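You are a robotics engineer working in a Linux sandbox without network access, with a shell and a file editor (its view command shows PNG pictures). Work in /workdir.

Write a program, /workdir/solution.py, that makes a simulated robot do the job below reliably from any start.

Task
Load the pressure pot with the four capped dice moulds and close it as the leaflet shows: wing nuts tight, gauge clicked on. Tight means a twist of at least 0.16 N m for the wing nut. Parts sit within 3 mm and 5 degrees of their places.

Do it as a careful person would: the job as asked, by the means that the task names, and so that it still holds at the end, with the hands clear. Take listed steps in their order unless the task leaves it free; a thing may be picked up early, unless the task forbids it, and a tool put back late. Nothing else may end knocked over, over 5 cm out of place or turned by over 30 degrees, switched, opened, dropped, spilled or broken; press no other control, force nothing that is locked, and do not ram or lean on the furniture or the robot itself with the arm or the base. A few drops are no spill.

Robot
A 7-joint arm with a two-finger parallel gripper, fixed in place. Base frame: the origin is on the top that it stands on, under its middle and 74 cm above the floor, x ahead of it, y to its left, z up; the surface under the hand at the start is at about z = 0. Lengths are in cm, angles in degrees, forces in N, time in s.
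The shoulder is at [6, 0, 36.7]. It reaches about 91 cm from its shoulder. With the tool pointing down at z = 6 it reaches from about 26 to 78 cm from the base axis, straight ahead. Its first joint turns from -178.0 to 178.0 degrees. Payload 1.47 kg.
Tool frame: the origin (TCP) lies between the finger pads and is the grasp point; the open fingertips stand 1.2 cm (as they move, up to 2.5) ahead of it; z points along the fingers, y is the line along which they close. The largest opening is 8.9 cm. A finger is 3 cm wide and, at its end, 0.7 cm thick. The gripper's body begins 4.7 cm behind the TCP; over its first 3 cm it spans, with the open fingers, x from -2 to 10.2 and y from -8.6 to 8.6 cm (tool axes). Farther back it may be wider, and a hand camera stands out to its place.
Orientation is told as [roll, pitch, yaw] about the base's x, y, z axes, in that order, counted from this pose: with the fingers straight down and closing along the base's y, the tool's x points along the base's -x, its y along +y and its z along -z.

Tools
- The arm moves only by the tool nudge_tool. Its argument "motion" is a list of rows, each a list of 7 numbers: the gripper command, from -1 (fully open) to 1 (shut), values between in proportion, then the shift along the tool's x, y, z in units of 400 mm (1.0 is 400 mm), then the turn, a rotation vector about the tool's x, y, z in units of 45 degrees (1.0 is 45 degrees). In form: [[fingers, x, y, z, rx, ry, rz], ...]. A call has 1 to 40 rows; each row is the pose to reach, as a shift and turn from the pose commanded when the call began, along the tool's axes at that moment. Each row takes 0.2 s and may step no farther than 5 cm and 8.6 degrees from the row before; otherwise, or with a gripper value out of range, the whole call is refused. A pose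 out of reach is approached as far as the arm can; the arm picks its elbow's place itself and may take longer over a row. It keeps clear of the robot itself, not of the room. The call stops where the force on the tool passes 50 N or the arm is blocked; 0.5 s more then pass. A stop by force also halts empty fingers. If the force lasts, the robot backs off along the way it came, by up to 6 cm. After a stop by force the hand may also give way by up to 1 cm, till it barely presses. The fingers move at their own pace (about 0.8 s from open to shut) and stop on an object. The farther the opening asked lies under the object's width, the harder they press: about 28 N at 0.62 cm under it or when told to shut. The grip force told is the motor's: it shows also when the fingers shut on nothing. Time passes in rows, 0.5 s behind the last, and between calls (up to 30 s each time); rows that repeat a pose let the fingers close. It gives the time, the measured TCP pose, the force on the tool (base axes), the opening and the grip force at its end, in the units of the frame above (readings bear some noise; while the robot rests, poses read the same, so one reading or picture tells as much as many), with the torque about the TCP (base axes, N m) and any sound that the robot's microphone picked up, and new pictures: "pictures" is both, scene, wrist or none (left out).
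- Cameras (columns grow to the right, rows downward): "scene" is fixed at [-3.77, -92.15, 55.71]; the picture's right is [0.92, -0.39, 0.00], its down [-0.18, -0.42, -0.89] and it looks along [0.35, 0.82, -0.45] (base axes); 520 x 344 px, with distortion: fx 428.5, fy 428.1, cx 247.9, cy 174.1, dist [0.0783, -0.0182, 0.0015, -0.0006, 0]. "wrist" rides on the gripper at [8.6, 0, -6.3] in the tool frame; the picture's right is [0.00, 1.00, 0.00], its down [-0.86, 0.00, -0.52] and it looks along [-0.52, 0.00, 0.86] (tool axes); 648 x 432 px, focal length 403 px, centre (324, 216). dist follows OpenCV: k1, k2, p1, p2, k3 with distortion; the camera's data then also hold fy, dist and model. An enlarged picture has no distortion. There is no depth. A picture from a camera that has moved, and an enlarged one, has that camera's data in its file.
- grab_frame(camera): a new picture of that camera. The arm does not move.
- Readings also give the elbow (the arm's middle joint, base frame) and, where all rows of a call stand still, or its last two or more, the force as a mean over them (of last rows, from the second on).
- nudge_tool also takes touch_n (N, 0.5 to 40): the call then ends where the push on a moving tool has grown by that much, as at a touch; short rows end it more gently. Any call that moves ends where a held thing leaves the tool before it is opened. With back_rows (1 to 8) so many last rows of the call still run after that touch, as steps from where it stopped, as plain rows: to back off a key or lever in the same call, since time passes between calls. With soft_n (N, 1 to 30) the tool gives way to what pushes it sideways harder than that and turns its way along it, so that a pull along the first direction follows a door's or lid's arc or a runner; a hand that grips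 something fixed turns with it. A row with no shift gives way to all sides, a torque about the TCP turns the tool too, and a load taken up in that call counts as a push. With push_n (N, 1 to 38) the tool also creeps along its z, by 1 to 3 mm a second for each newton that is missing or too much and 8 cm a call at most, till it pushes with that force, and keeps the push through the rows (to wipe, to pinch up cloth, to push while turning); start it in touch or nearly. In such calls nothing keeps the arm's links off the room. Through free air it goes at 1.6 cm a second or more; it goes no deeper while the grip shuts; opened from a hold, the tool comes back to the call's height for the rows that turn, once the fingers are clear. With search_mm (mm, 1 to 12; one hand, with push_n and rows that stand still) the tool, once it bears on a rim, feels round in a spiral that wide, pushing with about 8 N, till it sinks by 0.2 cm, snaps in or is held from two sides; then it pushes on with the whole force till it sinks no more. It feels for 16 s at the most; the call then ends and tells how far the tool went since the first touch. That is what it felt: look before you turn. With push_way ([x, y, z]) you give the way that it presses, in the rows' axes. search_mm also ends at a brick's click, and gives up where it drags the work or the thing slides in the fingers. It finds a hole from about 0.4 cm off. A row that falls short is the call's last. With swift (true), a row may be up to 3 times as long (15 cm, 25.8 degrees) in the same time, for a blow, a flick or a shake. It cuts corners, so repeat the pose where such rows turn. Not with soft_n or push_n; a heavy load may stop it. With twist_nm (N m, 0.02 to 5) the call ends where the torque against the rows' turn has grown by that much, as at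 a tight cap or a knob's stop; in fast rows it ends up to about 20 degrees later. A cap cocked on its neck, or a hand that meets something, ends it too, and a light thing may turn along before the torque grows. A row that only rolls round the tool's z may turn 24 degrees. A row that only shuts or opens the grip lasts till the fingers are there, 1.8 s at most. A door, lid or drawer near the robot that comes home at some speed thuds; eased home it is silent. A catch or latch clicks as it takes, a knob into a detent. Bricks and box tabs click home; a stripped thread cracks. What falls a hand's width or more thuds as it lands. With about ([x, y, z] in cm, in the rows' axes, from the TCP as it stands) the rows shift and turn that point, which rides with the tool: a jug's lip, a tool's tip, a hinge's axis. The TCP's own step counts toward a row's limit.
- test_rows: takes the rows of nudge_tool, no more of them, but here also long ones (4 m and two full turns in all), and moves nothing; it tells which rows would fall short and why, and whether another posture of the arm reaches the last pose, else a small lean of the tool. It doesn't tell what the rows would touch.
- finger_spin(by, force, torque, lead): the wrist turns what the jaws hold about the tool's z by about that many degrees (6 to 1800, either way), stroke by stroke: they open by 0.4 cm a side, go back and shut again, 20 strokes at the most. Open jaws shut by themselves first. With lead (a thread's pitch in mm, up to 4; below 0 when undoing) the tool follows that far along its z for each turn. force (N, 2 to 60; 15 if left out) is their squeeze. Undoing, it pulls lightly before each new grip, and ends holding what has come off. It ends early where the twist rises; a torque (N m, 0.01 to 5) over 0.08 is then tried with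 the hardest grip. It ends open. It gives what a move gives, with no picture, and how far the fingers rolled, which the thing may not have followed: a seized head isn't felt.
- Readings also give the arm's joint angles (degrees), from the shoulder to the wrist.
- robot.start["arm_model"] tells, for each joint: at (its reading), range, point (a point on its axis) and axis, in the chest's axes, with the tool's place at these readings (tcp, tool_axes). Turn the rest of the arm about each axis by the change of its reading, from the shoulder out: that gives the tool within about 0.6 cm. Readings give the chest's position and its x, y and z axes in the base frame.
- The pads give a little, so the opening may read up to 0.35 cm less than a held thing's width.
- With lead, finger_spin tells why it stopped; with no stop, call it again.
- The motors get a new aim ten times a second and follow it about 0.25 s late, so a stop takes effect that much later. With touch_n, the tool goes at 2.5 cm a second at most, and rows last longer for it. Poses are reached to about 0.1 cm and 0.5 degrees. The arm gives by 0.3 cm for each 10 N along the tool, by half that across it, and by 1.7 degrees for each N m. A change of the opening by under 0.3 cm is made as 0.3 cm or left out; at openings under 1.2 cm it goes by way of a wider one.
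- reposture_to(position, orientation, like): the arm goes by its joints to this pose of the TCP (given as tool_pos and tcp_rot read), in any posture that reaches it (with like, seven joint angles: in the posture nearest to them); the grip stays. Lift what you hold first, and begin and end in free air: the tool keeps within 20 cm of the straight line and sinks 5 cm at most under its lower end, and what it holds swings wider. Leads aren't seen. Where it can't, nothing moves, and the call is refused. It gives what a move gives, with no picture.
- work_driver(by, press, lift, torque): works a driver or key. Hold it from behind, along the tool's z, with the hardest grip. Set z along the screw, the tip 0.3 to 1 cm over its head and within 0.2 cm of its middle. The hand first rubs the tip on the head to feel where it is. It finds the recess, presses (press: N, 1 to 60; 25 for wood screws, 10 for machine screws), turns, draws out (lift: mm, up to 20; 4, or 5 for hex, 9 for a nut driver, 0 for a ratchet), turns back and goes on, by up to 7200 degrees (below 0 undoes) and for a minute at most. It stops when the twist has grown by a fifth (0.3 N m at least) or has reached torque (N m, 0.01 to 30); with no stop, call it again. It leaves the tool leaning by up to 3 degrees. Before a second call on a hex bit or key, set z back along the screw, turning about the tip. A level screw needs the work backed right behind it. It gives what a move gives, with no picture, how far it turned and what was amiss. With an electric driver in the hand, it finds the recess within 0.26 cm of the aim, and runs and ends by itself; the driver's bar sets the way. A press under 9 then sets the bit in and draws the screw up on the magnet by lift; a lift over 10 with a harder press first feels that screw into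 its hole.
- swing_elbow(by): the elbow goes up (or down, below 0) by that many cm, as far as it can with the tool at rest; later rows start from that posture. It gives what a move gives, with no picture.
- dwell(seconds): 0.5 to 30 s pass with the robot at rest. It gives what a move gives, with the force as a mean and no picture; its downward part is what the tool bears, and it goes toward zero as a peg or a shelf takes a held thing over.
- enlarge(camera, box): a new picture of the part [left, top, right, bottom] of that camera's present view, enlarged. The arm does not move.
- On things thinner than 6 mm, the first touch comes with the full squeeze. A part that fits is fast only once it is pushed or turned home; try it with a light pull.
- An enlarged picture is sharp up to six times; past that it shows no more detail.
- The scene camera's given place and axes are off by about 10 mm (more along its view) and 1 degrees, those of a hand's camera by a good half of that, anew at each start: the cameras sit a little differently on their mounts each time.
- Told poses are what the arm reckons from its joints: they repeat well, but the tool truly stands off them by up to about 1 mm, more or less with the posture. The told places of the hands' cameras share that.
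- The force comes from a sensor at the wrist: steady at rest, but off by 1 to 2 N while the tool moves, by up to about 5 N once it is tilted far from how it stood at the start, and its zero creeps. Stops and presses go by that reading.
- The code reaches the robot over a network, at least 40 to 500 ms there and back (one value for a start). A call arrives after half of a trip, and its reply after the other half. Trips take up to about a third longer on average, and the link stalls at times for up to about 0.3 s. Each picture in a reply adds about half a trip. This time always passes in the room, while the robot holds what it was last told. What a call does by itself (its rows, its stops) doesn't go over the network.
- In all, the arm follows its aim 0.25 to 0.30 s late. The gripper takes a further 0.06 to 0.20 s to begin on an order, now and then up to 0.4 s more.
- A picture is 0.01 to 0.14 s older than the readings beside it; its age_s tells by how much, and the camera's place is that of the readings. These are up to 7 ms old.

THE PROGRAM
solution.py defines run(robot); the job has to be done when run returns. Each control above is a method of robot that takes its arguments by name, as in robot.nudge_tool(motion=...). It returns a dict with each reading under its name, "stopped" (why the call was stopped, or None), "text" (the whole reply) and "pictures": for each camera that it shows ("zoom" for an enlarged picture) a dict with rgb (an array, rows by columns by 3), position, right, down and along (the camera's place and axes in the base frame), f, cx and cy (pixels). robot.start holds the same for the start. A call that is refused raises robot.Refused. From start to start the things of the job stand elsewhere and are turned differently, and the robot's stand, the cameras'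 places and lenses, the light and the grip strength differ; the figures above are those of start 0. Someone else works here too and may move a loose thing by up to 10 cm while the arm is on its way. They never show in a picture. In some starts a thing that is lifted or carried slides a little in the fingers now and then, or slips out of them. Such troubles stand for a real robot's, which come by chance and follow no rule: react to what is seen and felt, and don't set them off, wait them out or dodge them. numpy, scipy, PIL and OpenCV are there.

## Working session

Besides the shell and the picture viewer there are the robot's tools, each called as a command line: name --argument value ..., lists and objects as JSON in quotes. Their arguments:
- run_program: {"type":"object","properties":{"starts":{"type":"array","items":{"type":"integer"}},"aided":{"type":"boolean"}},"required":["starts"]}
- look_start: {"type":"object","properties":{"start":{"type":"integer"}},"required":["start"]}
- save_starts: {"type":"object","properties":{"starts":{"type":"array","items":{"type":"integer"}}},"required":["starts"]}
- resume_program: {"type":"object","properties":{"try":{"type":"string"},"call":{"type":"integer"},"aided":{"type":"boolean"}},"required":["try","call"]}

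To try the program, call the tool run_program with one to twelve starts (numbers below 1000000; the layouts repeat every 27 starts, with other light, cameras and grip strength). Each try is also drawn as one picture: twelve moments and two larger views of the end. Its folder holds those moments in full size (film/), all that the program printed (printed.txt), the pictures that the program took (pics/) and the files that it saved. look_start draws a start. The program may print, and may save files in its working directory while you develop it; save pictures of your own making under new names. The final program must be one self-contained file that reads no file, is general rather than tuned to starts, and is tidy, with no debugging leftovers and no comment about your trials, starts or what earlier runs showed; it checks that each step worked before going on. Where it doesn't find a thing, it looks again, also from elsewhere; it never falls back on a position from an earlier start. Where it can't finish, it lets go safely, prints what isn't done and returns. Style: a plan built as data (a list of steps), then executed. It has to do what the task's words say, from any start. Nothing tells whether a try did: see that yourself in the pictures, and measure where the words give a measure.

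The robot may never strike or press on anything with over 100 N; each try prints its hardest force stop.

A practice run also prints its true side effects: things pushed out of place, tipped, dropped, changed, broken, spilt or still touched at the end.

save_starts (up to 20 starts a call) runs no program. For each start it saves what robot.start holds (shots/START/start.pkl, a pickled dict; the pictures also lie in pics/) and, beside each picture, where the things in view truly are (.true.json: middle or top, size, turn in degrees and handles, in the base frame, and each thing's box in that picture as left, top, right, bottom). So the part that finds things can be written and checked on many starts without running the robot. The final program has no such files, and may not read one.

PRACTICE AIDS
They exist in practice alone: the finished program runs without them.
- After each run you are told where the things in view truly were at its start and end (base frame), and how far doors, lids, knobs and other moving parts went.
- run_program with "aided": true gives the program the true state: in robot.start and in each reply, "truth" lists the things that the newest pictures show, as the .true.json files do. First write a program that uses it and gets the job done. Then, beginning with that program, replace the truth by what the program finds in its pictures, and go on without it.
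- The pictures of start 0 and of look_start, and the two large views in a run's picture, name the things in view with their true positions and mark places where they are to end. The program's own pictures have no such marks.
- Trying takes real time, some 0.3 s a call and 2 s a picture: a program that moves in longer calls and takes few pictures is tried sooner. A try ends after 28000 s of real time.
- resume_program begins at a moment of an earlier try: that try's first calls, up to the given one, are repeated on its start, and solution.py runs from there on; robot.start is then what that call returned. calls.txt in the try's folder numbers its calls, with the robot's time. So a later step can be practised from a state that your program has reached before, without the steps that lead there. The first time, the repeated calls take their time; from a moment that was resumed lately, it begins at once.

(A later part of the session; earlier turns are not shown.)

```bash
cd /workdir && cat src/i_hand.py src/j_job.py
```

```text
# ---------------------------------------------------------------- picking and placing

SQUEEZE = 0.8
PITCH_HALF = 0.06
TIGHT = 0.35
IN_HAND = (0.5, 0.2, 0.5, 0.3, 10, 0.3)
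HOPS = np.array([(x, y) for x in np.arange(-0.6, 0.61, 0.05) for y in np.arange(-0.6, 0.61, 0.05)])


class Hand:
    """Takes things, keeps watch on them in the fingers and sets them down."""

    def __init__(self, arm, bench):
        self.arm, self.bench = arm, bench
        self.grasp = self.gripped = None
        self.shunned = []

    def rise(self, pose):
        """How far a thing has to be lifted from a pose to be in free air."""
        pot = self.bench.pot.pose
        return max(5.0, (pot[2, 3] + STUD_TOP + 1.5 - pose[2, 3]) * (apart(pose, pot) < 12))

    def planner(self, thing):
        return GraspPlanner(thing, self.bench.things(thing), self.rise(thing.pose))

    def spots(self, thing):
        """Places on the board to stand a thing on. Let go aslant, it falls upright; an overturned one may first be laid flat."""
        spot, tilt = self.bench.free_spot(thing), tilt_of(thing.pose)
        tilts = [0] + [-12, 12, -25, 25, -31, 31] * (tilt > 10) + [-90, 90] * (tilt > 105)
        lifts = [shift(z=-apply(turn(X, tilt), thing.shape.skin)[:, 2].min()) for tilt in tilts]
        return [Place(lift @ spot @ turn(Z, heading) @ turn(Y, tilt), 5.0, cost=min(abs(tilt), 60) / 12)
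                for heading in range(0, 360, 45) for tilt, lift in zip(tilts, lifts)]

    def grip(self, thing, grasp, views, place):
        """Takes hold of a thing, after a last look from just above it."""
        arm, bench, width = self.arm, self.bench, grasp.hold.grip.width
        arm.fingers(grasp.opening)
        self.shunned.append(grasp.poses(thing)[-1])
        if not arm.go(grasp.poses(thing), bench.things(), chains(place.poses(grasp.hold), bench.things(thing))[1][:8, 0]):
            raise Trouble("there is no way to it")
        last, blockers = [arm.close_up(thing.skin)], bench.things(thing, TABLE)
        seen = refine(replace(thing), last, blockers, NUDGED)
        log("hover", seen.pose[:3, 3] - thing.pose[:3, 3], seen.score, *truth(seen))  # DEV
        if seen.score < 0.6 * thing.score or apart(seen.pose, thing.pose) > 0.5:
            raise Trouble("it is no longer where it was")
        thing.pose = refine(seen, views + 2 * last, blockers, STANDING if angle_between(thing.underside, -Z) < 0.2 else FREE).pose
        at = grasp.poses(thing)[-1]
        arm.move(placed(at, at[:3, 3] + 0.2 * grasp.way), touch_n=6)
        if not arm.reply["stopped"]:
            arm.move(at, 0.25, touch_n=5)
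        if arm.reply["stopped"]:
            raise Trouble("the fingers met something")
        arm.settle(at)
        arm.fingers(width - SQUEEZE)
        log("grip", arm.opening, arm.reply["grip_force"], arm.force, (inverse(arm.pose) @ at)[:3, 3])  # DEV
        if abs(arm.opening + 0.1 - width) > 0.35 or arm.reply["grip_force"] < 5:
            arm.fingers(grasp.opening)
            raise Trouble("the jaws did not close on it")
        short = (inverse(arm.pose) @ at)[:3, 3] * (1, 0, 1)
        arm.held = Thing(thing.shape, shift(*short) @ inverse(at) @ thing.pose)
        self.grasp, arm.width = grasp, arm.opening
        self.gripped = refine(replace(arm.held), [self._own_view()], (), IN_HAND)
        log("gripped", self.gripped.middle - arm.held.middle, turn_vector(self.gripped.pose @ inverse(arm.held.pose)), self.gripped.score, *truth(self.arm.load))  # DEV

    def take(self, thing, grasp, views, place):
        """Picks a loose thing up."""
        self.grip(thing, grasp, views, place)
        self.bench.loose.remove(thing)
        above, _, at = grasp.poses(thing)
        if self.arm.move(shift(*0.6 * unit(grasp.way + 3 * Z)) @ at, 0.3, touch_n=18)["stopped"]:
            self.arm.move(at, 0.3)
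            self.bench.loose.append(self.release(grasp.opening - grasp.hold.grip.width, 1.0))
            raise Trouble("it is caught on something")
        self.arm.move(above, 2.0)

    def _own_view(self):
        return self.arm.close_up(self.arm.load.skin, 1.2).from_hand()

    def watch(self):
        """Looks whether the held thing has slid in the fingers, and notes how it lies now."""
        before, view = self.gripped, self._own_view()
        seen = refine(replace(before), [view], (), IN_HAND)
        if seen.score < 0.8 * before.score:
            middle = shift(*before.middle)
            for angle in range(-30, 31, 10):
                tipped = Thing(before.shape, middle @ turn(Y, angle) @ inverse(middle) @ before.pose)
                refine(tipped, [view], (), (0.6, 0.1, 0.6, 0.3, 10, 0.3), (1.5, *FINE))
                seen = tipped if tipped.score > seen.score + 0.05 else seen
        slide = seen.pose @ inverse(before.pose)
        log("in hand", seen.middle - before.middle, turn_vector(slide), seen.score, *truth(self.arm.load))  # DEV
        if np.linalg.norm(seen.middle - before.middle) > 0.2 or abs(turn_vector(slide)[1]) > 2.5:
            self.arm.held.pose, self.gripped = slide @ self.arm.held.pose, seen
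            log("SLID", *truth(self.arm.load))  # DEV

    def carry(self, place):
        """Brings the held thing above a place, and gives the pose that it is to have there."""
        if not self.arm.go(place.poses(self.grasp.hold), self.bench.things()):
            raise Trouble("there is no way to its place")
        self.watch()
        return place.pose @ turn(Z, -self.grasp.side)

    def lower(self, pose, entry, play, force, jams):
        """Lowers the held thing to a pose in a hole or on a peg that begins so far above it.

        Where it lands on a rim, or so many times where it is wedged, it hops to the likeliest spot that is left,
        which lies the way the rim pushes it.
        """
        arm = self.arm
        goal = pose @ inverse(arm.held.pose)
        chance, hint = np.exp(-(HOPS ** 2).sum(1) / 0.03) + 0.01 * np.exp(-(HOPS ** 2).sum(1) / 0.2), 1
        finds = np.linalg.norm(HOPS - HOPS[:, None], axis=2) < play
        if arm.move(shift(z=entry + 0.9) @ goal, touch_n=6)["stopped"]:
            raise Trouble("something is in its way")
        for _ in range(16):
            aim = shift(*HOPS[(finds @ (chance * hint)).argmax()]) @ goal
            arm.move(shift(z=entry + 0.3) @ aim, 0.3, touch_n=6)
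            arm.settle(shift(z=entry + 0.3) @ aim, 1)
            still = arm.lean()
            for _ in range(4):
                arm.move(shift(z=-0.3) @ aim, max(0.07, entry / 30), touch_n=force)
                push = arm.lean(0.12) - still
                landed, aside = (arm.pose - goal)[:3, 3], np.linalg.norm(push[:2])
                log("down", (aim - goal)[:2, 3], landed, push)  # DEV
                if push[2] > 1.5:
                    break
            if landed[2] < 0.1 + min(entry, 1) / 5:
                if aside < 1.5 or not jams:
                    return
                jams -= 1
            chance[np.linalg.norm(HOPS - landed[:2], axis=1) < play] *= 0.15
            hint = np.exp(unit(HOPS - landed[:2]) @ unit(push[:2]) * np.clip(1.5 * aside - 0.6, 0, 3))
            arm.move(shift(z=0.3) @ arm.pose)
        raise Trouble("it does not go in")

    def release(self, spare, rise):
        """Lets go and lifts the hand clear; gives the thing as it was left."""
        arm, thing = self.arm, self.arm.load
        arm.held = None
        arm.fingers(self.grasp.hold.grip.width + spare)
        arm.free = arm.move(shift(z=rise) @ arm.pose, 2.0)["tool_pos"]
        return thing

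    def set_down(self, place=None):
        """Stands the held thing on a free spot of the board."""
        arm, thing = self.arm, self.arm.load
        place = place or self.planner(thing).place(self.grasp.hold, self.spots(thing))
        if not place:
            raise Trouble("there is no room to set it down")
        pose = self.carry(place)
        goal = shift(z=BOARD_TOP - Thing(thing.shape, pose).skin[:, 2].min()) @ pose @ inverse(arm.held.pose)
        arm.move(shift(z=1.2) @ goal, touch_n=5)
        arm.move(shift(z=-0.4) @ goal, 0.15, touch_n=3)
        self.bench.loose.insert(0, replace(self.release(2.5, place.rise), doubt=0.6))

    def stand_clear(self):
        """Leaves the hand empty and in free air; what cannot be carried to a free spot is lowered where it is."""
        arm = self.arm
        try:
            if arm.held:
                self.set_down()
        except Trouble:
            if arm.held:
                arm.move(shift(z=-arm.load.skin[:, 2].min()) @ arm.pose, 1.0, touch_n=4)
                self.release(RELEASE, 5.0)

    def is_fast(self):
        """Tries with a light pull whether the held thing is caught."""
        arm, pose = self.arm, self.arm.pose
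        arm.rest()
        arm.move(shift(z=0.7) @ pose, 0.07, touch_n=7)
        caught = bool(arm.reply["stopped"])
        log("pull", caught, (arm.pose - pose)[:3, 3], arm.force)  # DEV
        arm.move(pose, 0.2, touch_n=10)
        return caught

    def _regrip(self, offset):
        """Opens clear of the wings, goes half a turn back and by an offset in the base frame, and shuts again."""
        arm = self.arm
        offset = arm.pose[:3, :3].T @ offset
        arm.asked = HUB.width + WING_ROOM
        rows = [arm.row()] * 2 + [arm.row(share * offset, -180 * share * Z) for share in (*np.linspace(0, 1, 9)[1:], 1)]
        arm.asked = HUB.width - SQUEEZE
        arm.run(rows + [arm.row(offset, -180 * Z)] * 3)
        if arm.reply["stopped"] or arm.opening > arm.width + 0.4:
            raise Trouble("the jaws did not close on the nut")

    def _tighten(self, room, zero):
        """Turns slowly through the room that is left of a stroke; says whether the nut has become tight."""
        arm = self.arm
        for _ in range(30):
            twist = arm.twist() - zero
            if twist > TIGHT or room < (-25 if twist > 0.15 else 2):
                break
            room -= arm.roll(3, 1.5) if twist > 0.15 or arm.reply["stopped"] else arm.roll(min(room, 60), 2, twist_nm=0.2)
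            log("  creep", arm.twist() - zero, arm.opening, bearing(arm.pose[:3, 0]))  # DEV
        return arm.twist() - zero > TIGHT

    def screw(self, height):
        """Screws the held nut down from so high over its seat, half a turn at a time, till it is tight."""
        arm = self.arm
        level, lowest, caught = arm.pose[2, 3], arm.pose[2, 3] - height, False
        zero, still = arm.twist(), arm.force
        for stroke in range(26):
            options = {} if caught else {"push_n": 5}
            turned = arm.roll(180, 22.5, caught * PITCH_HALF, twist_nm=0.12, **options)
            log("stroke", stroke, turned, arm.pose[:3, 3], arm.force - still, arm.twist() - zero, arm.opening)  # DEV
            if self._tighten(180 - turned, zero):
                return
            pushed = (arm.force - still)[:2]
            caught = caught or stroke % 2 and self.is_fast()
            level = max(lowest, level - PITCH_HALF * bool(caught))
            self._regrip(np.r_[0.01 * (pushed - pushed.clip(-3, 3)), level - arm.pose[2, 3]])
        raise Trouble("the nut does not get tight")

    def click(self):
        """Pushes the held thing home; says whether it has snapped in."""
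        arm, pose = self.arm, self.arm.pose
        arm.move(shift(z=-1.1) @ pose, 0.1, touch_n=26)
        log("click", arm.force, (arm.pose - pose)[:3, 3], arm.reply.get("heard"), arm.reply["stopped"])  # DEV
        arm.move(shift(z=0.03 * max(arm.force[2], 0)) @ arm.pose, 0.3)
        log("yaw after click", arm.view() and 0, *truth(arm.load))  # DEV
        return self.is_fast()

    def press(self, thing):
        """Presses on top of a thing with the shut fingers, from just above it."""
        arm, pose = self.arm, self.arm.pose
        log("yaw before press", arm.view() and 0, *truth(thing))  # DEV
        arm.fingers(0)
        top = placed(pose, apply(thing.pose, (0, 0, thing.shape.height + tip_reach(0))))
        arm.move(shift(z=0.8) @ top, touch_n=6)
        arm.move(shift(z=-1.3) @ top, 0.1, touch_n=28)
        log("press", arm.force, (arm.pose - top)[:3, 3], arm.reply.get("heard"), arm.reply["stopped"])  # DEV
        arm.move(pose)


# ---------------------------------------------------------------- the job

@dataclass
class Step:
    """A part to fit: what it goes on and its pose there.

    It meets that part at the entry's height over its seat, with some play, and slides on under some force.
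    A part that has to be fixed then rests short of its seat, by its travel.
    """
    name: str
    shape: Shape
    base: str
    seat: np.ndarray
    entry: float
    play: float = 0.14
    force: float = 2.5
    fixing: str = None
    travel: float = 0.0


PLAN = [
    Step("carrier", CARRIER, "pot", shift(z=POT_FLOOR), POT_GASKET - POT_FLOOR, play=0.25, force=5),
    *(Step(f"mould {k}", MOULD, "carrier", shift(*at, CARRIER_FLOOR), RING_TOP - CARRIER_FLOOR)
      for k, at in enumerate(RINGS, 1)),
    *(Step(f"cap {k}", CAP, f"mould {k}", shift(z=MOULD.height - CAP_PLUG), CAP_PLUG) for k in range(1, 5)),
    Step("cover", COVER, "pot", shift(z=POT_GASKET), STUD_TOP - POT_GASKET, play=0.11, force=7),
    *(Step(f"wing nut {k}", NUT, "pot", shift(*STUDS[stud], COVER_LEVEL), STUD_TOP - COVER_LEVEL, force=4, fixing="screw", travel=0.8)
      for k, stud in enumerate((0, 2, 1, 3), 1)),
    Step("gauge", GAUGE, "cover", shift(z=BLOCK_TOP), 1.3, force=9, fixing="click", travel=0.1),
]


class Job:
    def __init__(self, robot):
        self.arm = Arm(robot)
        self.bench = Bench(self.arm, {step.shape: sum(other.shape is step.shape for other in PLAN) for step in PLAN})
        self.hand = Hand(self.arm, self.bench)

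    def seat(self, step):
        return self.bench.seated[step.base].pose @ step.seat

    def seats(self, step):
        seat, screw = self.seat(step), step.fixing == "screw"
        return [Place(seat @ turn(Z, side), self.hand.rise(seat), None if screw else side, 180 * screw)
                for side in (GRIPS[step.shape][0].sides if step.shape is COVER else range(0, 360, 15))]

    def fetch(self, step):
        """Takes a part in a grasp that suits its seat, standing it up on the board first if need be."""
        hand, shape = self.hand, step.shape
        for _ in range(5):
            thing, views = self.bench.find(shape)
            planner = hand.planner(thing)
            choice = planner.grasp(self.seats(step), GRIPS[shape][:1], 21 if shape in (MOULD, CAP) else 1, hand.shunned)
            if choice:
                hand.take(thing, choice[0], views, choice[1])
                return choice[1]
            choice = planner.grasp(hand.spots(thing), GRIPS[shape], 180, hand.shunned)
            if not choice:
                self.bench.loose.sort(key=lambda other: other is thing)
                raise Trouble("there is no way to grasp it")
            log("REGRASP", choice[0].hold.grip.width, tilt_of(choice[0].hold.pose), tilt_of(choice[1].pose))  # DEV
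            hand.take(thing, choice[0], views, choice[1])
            hand.set_down(choice[1])
        raise Trouble("it does not come to stand upright")

    def aim(self, step, place):
        """Carries the part above its seat, looks at the seat once more and gives the pose for the part."""
        arm, bench, base = self.arm, self.bench, self.bench.seated[step.base]
        pose = self.hand.carry(place)
        if step.shape is COVER:
            return pose
        view = arm.close_up(Thing(step.shape, pose).skin, 1.0)
        seen = refine(replace(base), [view], bench.things(base, TABLE) + [arm.load], SHIFTED, (0.35, *FINE))
        log("base", seen.pose[:3, 3] - base.pose[:3, 3], seen.score, *truth(seen))  # DEV
        if seen.score > 0.35 and apart(seen.pose, base.pose) < 0.6:
            return seen.pose @ inverse(base.pose) @ pose
        if not bench.pot_stands(arm.view(), arm.load):
            raise Trouble("the pot is not where it was")
        return pose

    def sits(self, step, seen):
        """Whether a part is seen on its seat, or on its way there if it is yet to be fixed."""
        off = inverse(self.seat(step)) @ seen.pose
        log("check", step.name, off[:3, 3], turn_vector(off), seen.score, *truth(seen))  # DEV
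        turned = not step.fixing and step.shape.period and abs(wrap(bearing(off[:3, 0]), step.shape.period)) > 4
        astray = np.linalg.norm(off[:2, 3]) > (0.8 if step.fixing else 0.5) or off[2, 3] > step.travel + 0.45
        return seen.score > 0.3 and tilt_of(off) < 4.5 and not turned and not astray

    def see(self, step):
        """Looks at a fitted part and notes its pose; gives the views. One that is not on its seat is loose again."""
        bench, thing, views = self.bench, self.bench.seated[step.name], []
        spins = [thing.pose @ spin for spin in attitudes(step.shape, (0,))] if step.fixing else [thing.pose]
        for _ in range(2):
            views = bench.looks(thing, 2, views=views, leans=(8, 20, 30), margin=2.5)
            seen = locate(step.shape, views, thing.middle, spins, bench.things(thing, TABLE), 0.6, (0.3, 0.3, 0.5, 4, 4, 20))
            if self.sits(step, seen):
                level = (seen.pose if step.fixing else self.seat(step))[2, 3]
                thing.pose, thing.score = placed(upright(seen.pose), (*seen.pose[:2, 3], level)), seen.score
                return views
        del bench.seated[step.name]
        bench.loose.insert(0, replace(seen, doubt=0.3))
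        raise Trouble("it does not sit in its place")

    def put(self, step):
        """Brings a part onto its seat and keeps hold of it."""
        pose = self.aim(step, self.fetch(step))
        self.hand.lower(shift(z=step.travel) @ pose, step.entry - step.travel, step.play, step.force, 0 if step.fixing else 2)
        self.bench.seated[step.name] = Thing(step.shape, pose)

    def hold_again(self, step):
        """Takes hold of a part that is on its seat but not fixed yet."""
        views, thing = self.see(step), self.bench.seated[step.name]
        places = [Place(thing.pose @ turn(Z, side), 5.0, side, 180 * (step.fixing == "screw")) for side in GRIPS[step.shape][0].sides]
        choice = self.hand.planner(thing).grasp(places, GRIPS[step.shape][:1], 1)
        if not choice:
            raise Trouble("there is no way to grasp it")
        self.hand.grip(thing, choice[0], views, choice[1])

    def fit(self, step):
        hand = self.hand
        if step.name not in self.bench.seated:
            self.put(step)
        elif step.fixing:
            self.hold_again(step)
        thing, seat, fixed = self.bench.seated[step.name], self.seat(step), True
        try:
            if step.fixing == "screw":
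                hand.screw(self.arm.load.pose[2, 3] - seat[2, 3])
            elif step.fixing == "click":
                fixed = hand.click()
        finally:
            if self.arm.held:
                left = hand.release(WING_ROOM if step.fixing else RELEASE, hand.rise(seat))
                thing.pose = placed(aligned(left.pose, seat, step.shape.period), (*left.pose[:2, 3], seat[2, 3]))
        if not fixed:
            hand.press(thing)
            raise Trouble("it has not snapped in")
        if step.fixing == "screw":
            self.bench.follow_pot()
            thing.pose = placed(thing.pose, self.seat(step)[:3, 3])
        self.see(step)
        if thing.pose[2, 3] > seat[2, 3] + 0.55:
            raise Trouble("it is not home")

    def do(self, step):
        """Carries out a step, and begins it anew after any trouble; says whether it is done."""
        self.hand.shunned = []
        for attempt in range(8):
            try:
                self.arm.withdraw()
                if self.arm.held:
                    self.hand.set_down()
                if attempt in (3, 6):
                    self.bench.survey()
                elif attempt or not self.bench.seated:
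                    self.bench.follow_pot()
                self.fit(step)
                return True
            except (Trouble, self.arm.robot.Refused) as trouble:
                print(f"{step.name}: {trouble}")
                log("TROUBLE", step.name, trouble)  # DEV
                if isinstance(trouble, Slip) and step.name not in self.bench.seated:
                    log("SLIP at", trouble.load.middle, tilt_of(trouble.load.pose))  # DEV
                    self.bench.note_fall(trouble.load)
        return False


def run(robot):
    job = Job(robot)
    left = list(itertools.dropwhile(job.do, PLAN))
    job.hand.stand_clear()
    print(f"Not done: {', '.join(step.name for step in left)}." if left else "The pot is loaded and closed.")
```

```bash
cd /workdir && cat src/h_bench.py src/DEBUG.py
```

```text
# ---------------------------------------------------------------- knowing where things are

GOOD_FIT = 0.42
HEADROOM = Thing(Shape("headroom", [box((-150, 150), (-150, 150), (0, 27))]), np.eye(4))
NUDGED = (0.3, 0.3, 0.005, 0.01, 0.01, 1.5)
SHIFTED = (0.3, 0.3, 0.002, 0.01, 0.01, 0.02)


def aligned(pose, like, period):
    """The pose turned about its axis by whole periods, to lie most like another."""
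    angle = bearing(pose[:3, :3].T @ like[:3, 0])
    return pose @ turn(Z, angle - (wrap(angle, period) if period else 0))


def rested(thing, level):
    """The thing turned onto the nearest of its resting sides and laid on a level."""
    middle = shift(*thing.middle)
    pose = middle @ righting(thing.underside, -Z) @ inverse(middle) @ thing.pose
    return Thing(thing.shape, shift(z=level - apply(pose, thing.shape.skin)[:, 2].min()) @ pose)


class Bench:
    """What is known of the things on the table, and the looking that keeps it true."""

    def __init__(self, arm, needed):
        self.arm = arm
        self.needed = needed
        self.board = None
        self.room = [TABLE, STAND]
        self.seated = {}
        self.loose = []
        self.false = []
        self.surveys = 0

    @property
    def pot(self):
        return self.seated["pot"]

    @property
    def anchor(self):
        """The part of the pot that shows best where it stands."""
        return self.seated.get("cover", self.pot)

    def things(self, *but):
        return [thing for thing in self.room + [*self.seated.values()] + self.loose if thing not in but]

    def carry_along(self, thing, pose):
        """Moves all seated parts with one of them."""
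        change = pose @ inverse(thing.pose)
        for part in self.seated.values():
            part.pose = change @ part.pose

    def look(self, points, distance, earlier=(), leans=(8, 25, 40, 55), margin=1.5, through=()):
        """A view of some points from a free spot, well aside of the earlier views; None if there is no such spot."""
        arm, things, middle = self.arm, self.things(), (points.min(0) + points.max(0)) / 2
        blockers = [thing for thing in things + [COLUMN] if thing not in through and thing is not TABLE]

        def costs(pose, lean):
            eye = (pose @ arm.camera)[:3, 3]
            spread = min([40] + [angle_between(eye - middle, view.eye - middle) for view in earlier])
            yield (40 - spread) / 10 + lean / 80
            yield 6 * np.any([thing.hides(points, eye) for thing in blockers], axis=0).mean()
            yield 0 if clearance(apply(pose, arm.body()), things + [COLUMN]) > 2.5 else np.inf
            strains, ways = chains([pose], things)
            yield (strains / 3 + np.abs(ways[:, 0] - arm.joints).max(1, initial=0) / 120).min(initial=np.inf)

        aims = {(heading, lean): arm.aim(middle, distance, heading, lean) for heading in range(0, 360, 30) for lean in leans}
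        for _ in range(4):
            key = cheapest([(key, costs(pose, key[1])) for key, pose in aims.items()])
            if key is None:
                break
            if arm.go([aims.pop(key)], things):
                return arm.close_up(points, margin)
        return None

    def looks(self, thing, count, distance=None, views=(), **options):
        """So many views of a thing from different sides."""
        views, points = list(views), thing.skin[thing.shape.skin[:, 2] > 0.4 * thing.shape.height]
        distance = distance or 18 + thing.shape.radius
        through = [other for other in self.things() if other is thing or other.doubt and apart(other.pose, thing.pose) < 3]
        for _ in range(count):
            views += filter(None, [self.look(points, distance, views, through=through, **options)])
        return views

    def _sweep(self):
        """Views from high up, all round the robot."""
        views = []
        for azimuth in np.arange(-120, 81, 40) + (0, 20, 10, -10)[self.surveys % 4]:
            pose = self.arm.aim(apply(shift(SHOULDER[0]) @ turn(Z, azimuth), 37 * X), 58, azimuth + 180, 8)
            if self.arm.go([pose], self.things() + [HEADROOM] * (not self.board)):
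                views.append(self.arm.view())
        return views

    def _chart_room(self, views):
        self.board = find_board(views) or self.board
        if not self.board:
            raise Trouble("the board is not in sight")
        self.room = [TABLE, STAND, self.board, *find_room(views, self.board)]
        return gap_chart(self.board, 0.5) < 20

    def _fit_pot(self, views, mount=False):
        """Notes where the views show the pot, if they show it clearly; says whether they do."""
        anchor, blockers = replace(self.anchor), self.things(self.anchor)
        refine(anchor, views, blockers, STANDING, (2, 0.6, 0.3, 0.3, *FINE), mount)
        turned = [refine(replace(anchor, pose=anchor.pose @ turn(Z, angle)), views[-4:], blockers, SHIFTED, [0.2])
                  for angle in range(-44, 45, 2)]
        anchor = refine(max(turned, key=lambda fit: fit.score), views, blockers, STANDING, mount=mount)
        log("pot", anchor.pose[:3, 3], bearing(anchor.pose[:3, 0]), anchor.score, "moved", (anchor.pose - self.anchor.pose)[:2, 3], bearing((inverse(self.anchor.pose) @ anchor.pose)[:3, 0]), "mount", self.arm.mount[:3, 3], turn_vector(self.arm.mount), *truth(anchor))  # DEV
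        if anchor.score > GOOD_FIT:
            self.carry_along(self.anchor, anchor.pose)
        return anchor.score > GOOD_FIT

    def _find_pot(self, views, area):
        """Finds the pot, and at first from close views of it how the camera truly sits on the hand."""
        first = not self.seated
        like = self.board.pose @ turn(Z, -90) if first else self.anchor.pose
        shape, level = (POT, BOARD_TOP) if first else (self.anchor.shape, like[2, 3])
        found = find_round(shape, views, self.room, area, level)
        if not found:
            raise Trouble("the pot is not in sight")
        self.seated.setdefault("pot", replace(found, doubt=0.0))
        self.carry_along(self.anchor, aligned(found.pose, like, POT.period))
        close = self.looks(self.anchor, 4, 27, leans=(15, 35, 50), margin=50)
        clear = self._fit_pot(views + close, first)
        if clear and first:
            for x, y in STUDS[::2]:
                rim = apply(self.pot.pose, [(0.8 * x, 0.8 * y, STUD_TOP), (x, y, POT_GASKET)])
                close += filter(None, [self.look(rim, 17, close[4:], (25, 40), 50, [self.pot])])
            clear = self._fit_pot(views + close, first)
        self.carry_along(self.anchor, aligned(self.anchor.pose, like, POT.period))
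        if not clear:
            if first:
                self.seated.clear()
            raise Trouble("the pot is not clearly seen")
        return close

    def follow_pot(self):
        """Notes whether the pot has shifted or turned; the table is searched anew if it is not about there."""
        if not self.seated or not self._fit_pot(self.looks(self.anchor, 2, 27, leans=(8, 25), margin=50)):
            self.survey()

    def pot_stands(self, view, *blockers):
        """Whether a view shows the pot where it is known to be."""
        seen = refine(replace(self.anchor), [view], self.things(self.anchor, TABLE) + list(blockers), SHIFTED)
        log("anchor", seen.pose[:3, 3] - self.anchor.pose[:3, 3], seen.score, *truth(seen))  # DEV
        return seen.score > 0.3 and apart(seen.pose, self.anchor.pose) < 0.45

    def survey(self):
        """Looks the whole table over and notes anew where all things are."""
        self.surveys += 1
        views = self._sweep()
        self.room = [replace(thing, doubt=thing.doubt + 1) for thing in self.room] if self.board else self.room
        close = self._find_pot(views, self._chart_room(views))
        for end in (-1, 1):
            spot = apply(self.board.pose, [(-4, end * 44, BOARD_TOP)])
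            views += filter(None, [self.look(spot, 48, leans=(8, 25), margin=100)])
        area = self._chart_room(views + close)
        self.loose = []
        for shape in (COVER, CARRIER, MOULD, CAP, GAUGE, NUT):
            missing = self.needed[shape] - sum(part.shape is shape for part in self.seated.values())
            if missing:
                self.loose += self._search(shape, missing, views + close, area)
        log("survey", [(t.shape.name[:3], *t.pose[:2, 3].round(0).astype(int).tolist(), round(float(t.score), 2)) for t in self.loose])  # DEV

    def _unclaimed(self, shape, area, things, z):
        """The part of an area that no known thing takes up and where this shape was not sought in vain."""
        area = area & np.all([gap_chart(thing, z) > 0.8 for thing in things], 0)
        return area & np.all([np.linalg.norm(GRID - place, axis=2) > 1.5 for other, place in self.false if other is shape], 0)

    def _search(self, shape, count, views, area):
        """The likeliest places of so many things of a shape on the table."""
        blockers = self.things(TABLE, self.board)
        area = self._unclaimed(shape, area & (np.linalg.norm(GRID - self.pot.pose[:2, 3], axis=2) > 8), blockers, 2.0)
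        found = find_round(shape, views, blockers, area) if shape in RIMS else None
        if found and found.score > GOOD_FIT:
            return [found]
        return [] if shape in (COVER, CARRIER) else find_rough(shape, views, blockers, area, count)

    def _search_pot(self, shape):
        """The likeliest places of a thing that has fallen into the pot or onto its cover."""
        views = self.looks(self.anchor, 3, 27, leans=(8, 15), margin=50)
        level = self.pot.pose[2, 3] + (COVER_LEVEL if "cover" in self.seated else POT_FLOOR + MOULD.height / 2)
        others = [part for part in self.seated.values() if part.shape is shape or "cover" in self.seated]
        area = self._unclaimed(shape, np.linalg.norm(GRID - self.pot.pose[:2, 3], axis=2) < 10, others, level + 1.2)
        return find_rough(shape, views, [], area, 2, level)

    def fit(self, thing, views, span):
        """The thing's pose as the views show it: resting on the board or the table, or any other way."""
        shape, blockers, fits = thing.shape, self.things(thing, TABLE), []
        blockers = [other for other in blockers if not other.doubt or apart(other.pose, thing.pose) > 3]
        for tilts, tries in (((0,), 3), ((25, 50, 90, 120, 180), 12)):
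            free = locate(shape, views, thing.middle, [thing.pose, *attitudes(shape, tilts)], blockers, span, tries=tries)
            sunk = clearance(free.skin, [TABLE, self.board]) < -0.5
            fits.append((free.score - 0.3 * sunk, free))
            for rest in (rested(free, level) for level in (BOARD_TOP, 0.0)):
                if abs(rest.middle[2] - free.middle[2]) < 0.7:
                    near = np.linalg.norm(rest.skin - free.skin, axis=1).max() < 0.25
                    spins = [spin @ rest.pose for spin in attitudes(shape, (0,))]
                    rest = locate(shape, views, rest.middle, spins, blockers, span / 2, STANDING)
                    fits.append((rest.score + (0.15 if near else 0.07), rest))
            if max(fit.score for _, fit in fits) > 0.66 or shape in (COVER, CARRIER):
                break
        log("  fits", [(round(float(m), 2), round(float(f.score), 2), round(tilt_of(f.pose))) for m, f in fits])  # DEV
        return max(fits, key=lambda fit: fit[0])[1]

    def inspect(self, thing):
        """Looks closely at a loose thing and notes its pose; gives the views, or None if it is not there."""
        views = self.looks(thing, 2, margin=2.0)
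        fit = self.fit(thing, views, 2.0) if views else thing
        log("inspect", thing.shape.name, len(views), fit.middle, "tilt", tilt_of(fit.pose), "score", fit.score, *truth(fit))  # DEV
        known = any(part.shape is thing.shape and np.linalg.norm(part.middle - fit.middle) < 1.5 for part in self.seated.values())
        if not views or known or fit.score < GOOD_FIT:
            self.loose.remove(thing)
            self.false.append((thing.shape, thing.middle[:2]))
            return None
        thing.pose, thing.doubt, thing.score = fit.pose, 0.0, fit.score
        if thing.shape is GAUGE and tilt_of(thing.pose) < 20:
            thing.pose = read_dial(thing, views)
        self.loose = [other for other in self.loose if other is thing or apart(other.pose, thing.pose) > 2.5]
        return views

    def find(self, shape):
        """A loose thing of this shape, seen closely, and the views of it. The table is searched anew if need be."""
        self.arm.fingers(FULL_OPEN)
        for search in range(4):
            if search == 2 and shape not in (COVER, CARRIER):
                self.loose += self._search_pot(shape)
            elif search:
                self.survey()
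            for thing in [thing for thing in self.loose if thing.shape is shape]:
                views = thing in self.loose and self.inspect(thing)
                if views:
                    return thing, views
        self.false = []
        raise Trouble(f"no {shape.name} is in sight")

    def note_fall(self, thing):
        """Notes that a thing has fallen, onto whatever lies under it."""
        below = thing.middle - np.outer(np.arange(0, thing.middle[2] + 0.2, 0.1), Z)
        gaps = np.min([other.gap(below) for other in self.things()], 0)
        self.loose.insert(0, Thing(thing.shape, placed(upright(thing.pose), below[np.argmax(gaps < 0.05)]), 1.0))

    def free_spot(self, thing):
        """A place on the board with room all round it and in easy reach."""
        shape, near = thing.shape, thing.middle
        half = self.board.shape.skin.max(0) - min(shape.radius + 1.5, 7)
        spots = apply(self.board.pose, [(x, y, BOARD_TOP) for x in np.arange(-half[0], half[0], 1.5)
                                        for y in np.arange(-half[1], half[1], 1.5)])
        room = np.min([other.gap(spots + height * Z) for other in self.things(TABLE, self.board, thing) for height in (1, 7)], 0)
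        reach = np.linalg.norm(spots[:, :2] - SHOULDER[:2], axis=1)
        cost = (np.maximum(shape.radius + 8 - room, 0) + np.maximum(np.abs(reach - 42) - 9, 0) / 2
                + np.linalg.norm(spots - near, axis=1) / 30)
        return shift(*spots[cost.argmin()])


import pickle, time
_T0 = time.time()
_TRUTH = []
_CALLS = [0]
_ALL = {}
_NAMES = {'mould carrier': CARRIER, 'dice mould': MOULD, 'mould cap': CAP, 'pot cover': COVER, 'wing nut': NUT, 'pressure gauge': GAUGE, 'pressure pot': POT}
_LOG = open('log.txt', 'w') if __name__ != 'lib' else None
def _fmt(x):
    if isinstance(x, np.ndarray): return '[' + ' '.join(f'{v:.2f}' for v in x.ravel()) + ']'
    if isinstance(x, float): return f'{x:.2f}'
    return str(x)
def log(*a):
    print(f"#{_CALLS[0]} {time.time()-_T0:.0f}s", *map(_fmt, a), file=_LOG, flush=True)
def truth(thing):
    c = [t for t in _TRUTH if _NAMES.get(t['name']) is thing.shape]
    if not c: return ()
    t = min(c, key=lambda t: np.linalg.norm(thing.middle - t['centre']))
    return ('| err', thing.middle - t['centre'], 'tilt', t['tilt'], 'yawerr', float(wrap(bearing(thing.pose[:3, 0]) - t['yaw'], thing.shape.period or 1e-9)))
class Spy:
    def __init__(self, robot): self._r = robot; self.start = robot.start; self.Refused = robot.Refused
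    def __getattr__(self, name):
        def call(**k):
            _CALLS[0] += 1
            try: r = getattr(self._r, name)(**k)
            except self.Refused as e:
                log('REFUSED', name, str(e)[:200]); raise
            if name in ('grab_frame', 'enlarge') and 'truth' in r: _TRUTH[:] = r['truth']; _ALL.update({(t['name'], *np.round(t['centre'])): t for t in r['truth']})
            if r.get('stopped') and 'as much as was asked' not in r['stopped']: log('STOPPED', name, r['stopped'])
            if r.get('would fall short'): log('SHORT', str(r['would fall short'])[:300])
            for line in r.get('text', '').split('\n'):
                if 'sound' in line.lower() or 'heard' in line.lower(): log('SOUND', line[:200])
            return r
        return call
_FIXED = dict(POT=POT, CARRIER=CARRIER, MOULD=MOULD, CAP=CAP, COVER=COVER, NUT=NUT, GAUGE=GAUGE, TABLE=TABLE, STAND=STAND)
def _enc(o):
    for k, v in _FIXED.items():
        if o is v: return ('@', k)
    if isinstance(o, (Thing, Shape, Tube, Hull, Wall)): return ('#', type(o).__name__, {k: _enc(v) for k, v in o.__dict__.items()})
    if isinstance(o, dict): return {k: _enc(v) for k, v in o.items()}
    if isinstance(o, list): return [_enc(v) for v in o]
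    if isinstance(o, tuple): return tuple(_enc(v) for v in o)
    return o
def _dec(o):
    if isinstance(o, tuple) and o and isinstance(o[0], str) and o[0] == '@': return _FIXED[o[1]]
    if isinstance(o, tuple) and o and isinstance(o[0], str) and o[0] == '#':
        x = object.__new__(globals()[o[1]]); x.__dict__.update(_dec(o[2])); return x
    if isinstance(o, dict): return {k: _dec(v) for k, v in o.items()}
    if isinstance(o, list): return [_dec(v) for v in o]
    if isinstance(o, tuple): return tuple(_dec(v) for v in o)
    return o
def dump(job, name):
    log('STATE', name, 'clock', job.arm.reply['clock'])
    pickle.dump(_enc(dict(mount=job.arm.mount, asked=job.arm.asked, held=job.arm.held, clock=job.arm.reply['clock'], bench={k: v for k, v in job.bench.__dict__.items() if k not in ('arm', 'needed')})), open(f'state_{name}.pkl', 'wb'))
def restore(job, path):
    s = _dec(pickle.load(open(path, 'rb'))); job.arm.mount[:] = s['mount']; job.arm.asked = s['asked']; job.arm.held = s['held']; job.bench.__dict__.update(s['bench'])
```

```bash
cd /workdir && cat src/d_fit.py src/g_find.py
```

```text
# ---------------------------------------------------------------- fitting shapes to pictures

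SLIDE = 36


class View:
    """A picture from the wrist camera. The mount is the camera's true pose within its told pose."""

    def __init__(self, picture, hand, mount):
        self.rgb = np.ascontiguousarray(picture["rgb"])
        self.told = np.eye(4)
        self.told[:3] = np.transpose([picture[key] for key in ("right", "down", "along", "position")])
        self.told[:3, :3] = Rotation.from_matrix(self.told[:3, :3]).as_matrix()
        self.focal, self.centre = picture["f"], np.array([picture["cx"], picture["cy"]]) - 0.5
        self.size = np.array(self.rgb.shape[1::-1])
        self.hand, self.mount = hand, mount
        self._maps = {}

    @property
    def camera(self):
        return self.told @ self.mount

    @property
    def eye(self):
        return self.camera[:3, 3]

    def from_hand(self):
        """The same view, told in the tool frame."""
        view = copy.copy(self)
        view.told, view.hand = inverse(self.hand.pose) @ self.told, replace(self.hand, pose=np.eye(4))
        return view

    def project(self, points):
        local = apply(inverse(self.camera), points)
        return self.centre + self.focal * local[..., :2] / np.maximum(local[..., 2:], 1e-3)

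    def ray(self, pixels):
        flat = (np.asarray(pixels, float) - self.centre) / self.focal
        return np.concatenate([flat, np.ones_like(flat[..., :1])], -1) @ self.camera[:3, :3].T

    def at_height(self, pixels, z):
        ray = self.ray(pixels)
        return self.eye + ray * (z - self.eye[2]) / np.minimum(ray[..., 2:], -1e-3)

    def scale(self, point):
        """Pixels per cm at a point."""
        return self.focal / max(apply(inverse(self.camera), point)[2], 1.0)

    def within(self, pixels, margin=3):
        return ((pixels > margin) & (pixels < self.size - 1 - margin)).all(-1)

    @cached_property
    def slopes(self):
        """The colour gradients along the columns and rows, in sixteenths of the picture's grain."""
        smooth = cv2.GaussianBlur(np.sqrt(self.rgb.astype(np.float32) + 16), (0, 0), 1.0)
        slopes = [cv2.Sobel(smooth, cv2.CV_32F, *order) for order in ((1, 0), (0, 1))]
        grain = np.median(np.linalg.norm(slopes[0][::3, ::3], axis=2)) + 0.12
        return [np.rint(16 / grain * slope).astype(np.int16) for slope in slopes]

    def edge_maps(self, shrink):
        """For each of eight directions, how much (up to 255) each pixel of a shrunk picture looks like an edge across it."""
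        if shrink not in self._maps:
            gx, gy = (cv2.GaussianBlur(slope.astype(np.float32), (0, 0), 0.7) / 13 for slope in self.slopes)
            xx, xy, yy = (np.einsum("ijk,ijk->ij", *pair) for pair in ((gx, gx), (gx, gy), (gy, gy)))
            strength, direction = np.hypot(xx - yy, 2 * xy), np.arctan2(2 * xy, xx - yy)
            reach, maps = np.ones((shrink | 1, shrink | 1), np.uint8), []
            for k in range(8):
                match = 255 * strength / (strength + 16) * np.maximum(np.cos(direction - k * np.pi / 4), 0) ** 2
                maps.append(cv2.GaussianBlur(cv2.dilate(match.astype(np.uint8), reach), (0, 0), 0.4 * shrink)[::shrink, ::shrink])
            self._maps[shrink] = np.pad(maps, ((0, 0), (SLIDE, SLIDE + 1), (SLIDE, SLIDE + 1)))
        return self._maps[shrink]

    def edges(self, thing, blockers):
        """The thing's edge points that show: their places, their pixels, and the normals and tints there."""
        points, ways, tints = thing.shape.edges(apply(inverse(thing.pose), self.eye))
        points, ways = apply(thing.pose, points), ways @ thing.pose[:3, :3].T
        pixels = self.project(points)
        keep = self.within(pixels)
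        for other in blockers:
            if other is not thing and keep.any() and self._in_line(other, thing):
                keep[keep] = ~other.hides(points[keep], self.eye)
        along = unit(self.project(points + 0.01 * ways) - pixels)
        return points[keep], pixels[keep], along[keep, ::-1] * (1, -1), tints[keep]

    def _in_line(self, other, thing):
        line = thing.middle - self.eye
        nearest = self.eye + line * np.clip((other.middle - self.eye) @ line / (line @ line), 0, 1)
        return np.linalg.norm(other.middle - nearest) < other.shape.radius + thing.shape.radius

    def seek(self, pixels, normals, tints, reach):
        """How far along each normal the best edge lies, and how clear it is."""
        offsets = np.linspace(-reach, reach, 2 * int(np.ceil(min(reach, 9) * 2)) + 1)
        tangents = normals[:, ::-1] * (-1, 1)
        across, along = 0, 0
        for aside in (-1.5, 0, 1.5):
            grid = ((pixels + aside * tangents)[:, None] + offsets[:, None] * normals[:, None]).astype(np.float32)
            gx, gy = (cv2.remap(slope, grid, None, cv2.INTER_LINEAR) / 16 for slope in self.slopes)
            across = across + (gx * normals[:, :1, None] + gy * normals[:, 1:, None]) / 3
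            along = along + (gx * tangents[:, :1, None] + gy * tangents[:, 1:, None]) / 3
        strength = np.linalg.norm(across, axis=2)
        pure = np.maximum(strength - 1.2 * np.linalg.norm(along, axis=2), 0)
        clear = pure ** 2 / (pure ** 2 + 6) * ((across * tints[:, None]).sum(2) >= 0)
        peak = np.zeros(strength.shape, bool)
        peak[:, 1:-1] = (strength[:, 1:-1] >= strength[:, :-2]) & (strength[:, 1:-1] > strength[:, 2:])
        merit = peak * clear * strength ** 0.25 * np.exp(-(offsets / reach) ** 2)
        rows, best = np.arange(len(pixels)), merit.argmax(1).clip(1, len(offsets) - 2)
        before, top, after = (strength[rows, best + k] for k in (-1, 0, 1))
        part = (0.5 * (after - before) / np.maximum(2 * top - before - after, 1e-6)).clip(-0.5, 0.5)
        return offsets[best] + part * (offsets[1] - offsets[0]), (clear * peak)[rows, best]

    def sweep(self, pixels, normals, scale, span):
        """Slides an outline over the picture, up to span cm: how well it fits at best, and by what shift."""
        shrink = max(1, int(round(0.09 * scale)))
        pad = min(int(np.ceil(span * scale / shrink)), SLIDE)
        windows = sliding_window_view(self.edge_maps(shrink), (2 * pad + 1,) * 2, (1, 2))
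        cells = np.round(pixels / shrink).astype(int) + SLIDE - pad
        bins = np.round(np.arctan2(normals[:, 1], normals[:, 0]) * 8 / np.pi).astype(int) % 8
        fits = windows[bins, cells[:, 1], cells[:, 0]].sum(0, np.int32) / (255 * len(pixels))
        row, column = np.unravel_index(fits.argmax(), fits.shape)
        return float(fits[row, column]), shrink * (np.array([column, row]) - pad)


FREE = (3, 3, 3, 40, 40, 40)
STANDING = (3, 3, 0.005, 0.01, 0.01, 40)
FINE = (0.25, 0.18, 0.12, 0.08, 0.06, 0.06)


def refine(thing, views, blockers=(), leeway=FREE, reaches=FINE, mount=False):
    """Pulls the thing's pose (and the camera's mount, if asked) onto the edges in the views.

    The leeway says how far it may shift along and turn about the base's axes. Each reach is one round; in the
    long ones the outline slides as a whole. Sets the thing's score: the share of its edges that were found.
    """
    stiffness = 1 / np.r_[leeway[:3], np.radians(leeway[3:]), np.array([0.6] * 3 + [0.012] * 3) * (mount or 1e-6)] ** 2
    moved, thing.score = np.zeros(12), 0.0
    for reach in reaches:
        rows, misses, weights, found, total = [], [], [], 0.0, 0
        for view in views:
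            points, pixels, normals, tints = view.edges(thing, [*blockers, view.hand])
            if len(points) < 10:
                continue
            scale = view.scale(thing.middle)
            if reach > 0.45:
                fit, slide = view.sweep(pixels, normals, scale, reach)
                offsets, clear = normals @ slide, np.full(len(points), fit)
                found += clear.sum()
            else:
                offsets, clear = view.seek(pixels, normals, tints, max(reach * scale, 2.5))
                found += (clear * np.exp(-(offsets / max(1.5, 0.05 * scale)) ** 2)).sum()
            local = apply(inverse(view.camera), points)
            pull = np.c_[normals, -(normals * local[:, :2]).sum(1) / local[:, 2]] * view.focal / local[:, 2:] / scale
            push = pull @ view.camera[:3, :3].T
            rows.append(np.c_[push, np.cross(points - thing.middle, push), -pull, -np.cross(local, pull)])
            misses.append(offsets / scale)
            weights.append(clear / (0.03 + 0.5 / scale) ** 2 / max(1, len(points) / 60))
            total += len(points)
        if not rows:
            break
        rows, misses, weights = np.vstack(rows), np.concatenate(misses), np.concatenate(weights)
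        if reach > 0.45:
            rows[:, 3:6], weights = 0, weights / 100
        step = np.zeros(12)
        for _ in range(4):
            trust = weights / (1 + ((misses - rows @ step) / (0.4 * reach)) ** 2)
            step = np.linalg.solve(rows.T @ (rows * trust[:, None]) + np.diag(stiffness),
                                   rows.T @ (trust * misses) - stiffness * moved)
        moved += step
        middle = thing.middle
        thing.pose = shift(*middle + step[:3]) @ turn(step[3:6], np.degrees(1)) @ shift(*-middle) @ thing.pose
        if mount:
            views[0].mount[:] = views[0].mount @ placed(turn(step[9:], np.degrees(1)), step[6:9])
        thing.score = found / total
    return thing


def locate(shape, views, middle, attitudes, blockers=(), span=1.0, leeway=FREE, tries=3):
    """The best fit of a shape whose middle is near a point and whose attitude is near one of those given."""
    things = [Thing(shape, placed(attitude, middle - attitude[:3, :3] @ shape.middle)) for attitude in attitudes]
    for thing in things:
        refine(thing, views, blockers if len(things) < 40 else [], leeway, [span])
    things.sort(key=lambda thing: -thing.score)
    return max((refine(thing, views, blockers, leeway) for thing in things[:tries]), key=lambda thing: thing.score)


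@lru_cache
def attitudes(shape, tilts):
    """Attitudes with these tilts, close enough together for a fit to find any between them."""
    step = {NUT: 20, POT: 6, COVER: 10, CARRIER: 15, GAUGE: 360}.get(shape, 30)
    spins = range(0, int(shape.period), step) if shape.period else [0]
    return [turn(Z, heading) @ turn(Y, tilt) @ turn(Z, spin) for tilt in tilts for spin in spins
            for heading in np.linspace(0, 360, max(1, int(360 / min(step, 30) * np.sin(np.radians(tilt)))), endpoint=False)]


# ---------------------------------------------------------------- finding things in views from above

PITCH = 0.2
GRID = np.stack(np.meshgrid(np.arange(-40, 84, PITCH), np.arange(-88, 88, PITCH)), -1)
COARSE = GRID[2::4, 2::4]
HUES = {"grey": (0.02, -0.05), "board": (-0.3, 0.18), MOULD: (0.36, 0.1), CAP: (0.25, 0.45),
        "cloth": (-0.85, 0.0), "wood": (0.3, -0.35), "red": (0.95, 0.0)}
RIMS = {POT: (7.85, POT_GASKET), COVER: (10.3, COVER_TOP), CARRIER: (7.15, CARRIER_FLOOR), GAUGE: (2.0, 3.8)}
BOARD_TOP = 1.0


def blurred(chart, cm):
    return cv2.GaussianBlur(chart.astype(np.float32), (0, 0), cm / PITCH)


def gap_chart(thing, z):
    return cv2.resize(np.float32(thing.gap(np.dstack([COARSE, np.full(COARSE.shape[:2], z)]))), GRID.shape[1::-1])


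def log_colours(view, blur):
    return np.log(cv2.GaussianBlur(view.rgb.astype(np.float32), (0, 0), blur) + 8)


def flatten(view, image, z, blockers):
    """An image in the view's pixels laid on the grid at a height, and where the view sees the grid."""
    lens = np.array([(view.focal, 0, view.centre[0]), (0, view.focal, view.centre[1]), (0, 0, 1)])
    mapping = lens @ (inverse(view.camera) @ shift(*GRID[0, 0], z))[:3, [0, 1, 3]] * (PITCH, PITCH, 1)
    chart = cv2.warpPerspective(image, mapping, GRID.shape[1::-1], flags=cv2.INTER_LINEAR | cv2.WARP_INVERSE_MAP,
                                borderMode=cv2.BORDER_REPLICATE)
    points = np.dstack([COARSE, np.full(COARSE.shape[:2], z)])
    seen = view.within(view.project(points))
    for thing in [view.hand, *blockers]:
        if seen.any():
            seen[seen] = ~thing.hides(points[seen], view.eye)
    seen = cv2.erode(seen.astype(np.uint8), np.ones((3, 3), np.uint8))
    return chart, cv2.resize(seen, GRID.shape[1::-1], interpolation=cv2.INTER_NEAREST) > 0


def hue_chart(views, hue, z, blockers):
    """For each cell of the grid, the share of the views that show this hue there; steep ones count most."""
    hits, looks = 0, 1e-3
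    for view in views:
        red, green, blue = cv2.split(log_colours(view, 2.0))
        misses = {name: cv2.magnitude(red - green - value[0], blue - green - value[1]) for name, value in HUES.items()}
        shown, seen = flatten(view, np.float32(misses[hue] <= np.min([*misses.values()], 0)), z, blockers)
        weight = 1 / (1 + (np.linalg.norm(COARSE - view.eye[:2], axis=2) / (0.5 * view.eye[2])) ** 4)
        weight = seen * cv2.resize(np.float32(weight), GRID.shape[1::-1])
        hits, looks = hits + weight * shown, looks + weight
    return hits / looks


def edge_chart(view, z, blockers):
    """The view's edges on the grid as complex numbers: their clearness and twice their direction."""
    colours, seen = flatten(view, log_colours(view, 0.7), z, blockers)
    slopes = cv2.Sobel(colours, cv2.CV_32F, 1, 0)[seen] + 1j * cv2.Sobel(colours, cv2.CV_32F, 0, 1)[seen]
    squares, edges = np.einsum("ij,ij->i", slopes, slopes), np.zeros(seen.shape, np.complex64)
    edges[seen] = squares / (np.abs(squares) + 0.4 + 12 * np.median(np.r_[np.abs(squares), 0]))
    return edges, seen


def peaks(chart, least, spacing, count):
    """So many highest points of a chart, some way apart, and a few runners-up: their places and heights."""
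    chart, found = chart.copy(), []
    while len(found) < count + 2 and chart.max() > (least if len(found) < count else 0.85 * found[count - 1][1]):
        place = GRID[np.unravel_index(chart.argmax(), chart.shape)]
        found.append((place, float(chart.max())))
        chart[np.hypot(GRID[..., 0] - place[0], GRID[..., 1] - place[1]) < spacing] = 0
    return found


def patches(chart, least_area):
    """The outlines of the large patches of a chart, the largest first."""
    outlines = cv2.findContours((blurred(chart, 0.4) > 0.5).astype(np.uint8), cv2.RETR_EXTERNAL, cv2.CHAIN_APPROX_NONE)[0]
    outlines = sorted((line for line in outlines if cv2.contourArea(line) * PITCH ** 2 > least_area), key=cv2.contourArea)
    return [GRID[line[:, 0, 1], line[:, 0, 0]].astype(np.float32) for line in outlines[::-1]]


def find_board(views):
    """The board, with its x axis across it and away from the robot, or None."""
    pieces = patches(hue_chart(views, "board", BOARD_TOP, [STAND]), 600)
    if not pieces:
        return None
    middle, sizes, angle = cv2.minAreaRect(np.vstack(pieces))
    pose = shift(*middle) @ turn(Z, angle + 90 * (sizes[0] > sizes[1]))
    pose = pose @ turn(Z, 180 * (pose[:2, 0] @ middle < 0))
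    half_depth, half_length = sorted(np.divide(sizes, 2) + 0.1)
    return Thing(Shape("board", [box((-half_depth, half_depth), (-half_length, half_length), (0, BOARD_TOP))]), pose)


def find_room(views, board):
    """What stands round the board: the leaflet that leans behind it, the wall beyond and any heap of cloth."""
    back = board.pose @ shift(board.shape.skin[:, 0].max())
    leaflet = Hull([(x, y, z) for y in (-25.5, 25.5) for x, z in ((1.2, 0), (11.5, 28), (25, 28), (25, 0))])
    room = [Thing(Shape("leaflet", [leaflet]), back), Thing(Shape("wall", [box((21, 60), (-150, 150), (0, 150))]), back)]
    cloth, shaded = (hue_chart(views, hue, 2.0, [STAND, *room]) for hue in ("cloth", "board"))
    for line in patches(cloth + shaded * (gap_chart(board, 0.5) > 3), 30):
        corners = cv2.approxPolyDP(cv2.convexHull(line), 0.5, True)[:, 0]
        middle = corners.mean(0)
        heap = Hull([(*(corner - middle) * share, z) for corner in corners for share, z in ((1, 0), (1, 4), (0.65, 14))])
        room.append(Thing(Shape("cloth", [heap]), shift(*middle), doubt=0.5))
    return room


def find_round(shape, views, blockers, area, level=BOARD_TOP):
    """The best fit of a thing that stands upright on a level and shows a round rim, or None."""
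    radius, height = RIMS[shape]
    steps = np.arange(-int(radius / PITCH) - 4, int(radius / PITCH) + 5) * PITCH
    offsets = steps + 1j * steps[:, None]
    band = np.exp(-((np.abs(offsets) - radius) / 0.35) ** 2)
    kernel = band * np.exp(2j * np.angle(offsets)) / band.sum()
    charts = (edge_chart(view, level + height, blockers)[0] for view in views)
    votes = [sum(cv2.filter2D(part(chart), -1, part(kernel)) for part in (np.real, np.imag)) for chart in charts]
    best = None
    for place, _ in peaks(np.max(votes, 0) * area, 0.06, 3, 2):
        cell = np.round((place - GRID[0, 0]) / PITCH).astype(int)
        view = views[np.argmax([vote[cell[1], cell[0]] for vote in votes])]
        thing = locate(shape, [view], np.r_[place, level + shape.height / 2], attitudes(shape, (0,)),
                       blockers, 0.8, STANDING)
        best = thing if not best or thing.score > best.score else best
    return best and replace(best, doubt=0.3)


def read_dial(gauge, views):
    """The gauge's pose, turned about its axis till its resting needle lies along the darkest line of the dial."""
    lines = [[(along, aside, GAUGE.height) for along in np.linspace(-0.3, 1.7, 21)] for aside in np.linspace(-0.12, 0.12, 7)]
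    points = apply(gauge.pose, np.einsum("aij,bkj->abki", turns(Z, NEEDLE + np.arange(360)), lines).reshape(360, -1, 3))
    shades = [cv2.remap(view.rgb, view.project(points).astype(np.float32), None, cv2.INTER_LINEAR) for view in views]
    return gauge.pose @ turn(Z, sum(shade.reshape(360, len(lines), -1).mean(2).min(1) for shade in shades).argmin())


def find_rough(shape, views, blockers, area, count, level=BOARD_TOP):
    """The likeliest places of things on a level: by their colour, or where edges of all directions lie together."""
    if shape in HUES:
        chart = blurred(hue_chart(views, shape, level + shape.height / 2, blockers), 1.3)
        found = peaks(chart * area, 0.2, 3.6, count)
    else:
        total, looks = 0, 0
        for view in views:
            edges, seen = edge_chart(view, level + 0.5, blockers)
            total = total + seen * (blurred(np.abs(edges), 0.9) - np.hypot(blurred(edges.real, 0.9), blurred(edges.imag, 0.9)))
            looks = looks + seen
        found = peaks(total / np.maximum(looks, 1) * area, 0.06, 3.2, count)
    return [Thing(shape, shift(*place, level), 0.6, score) for place, score in found]
```

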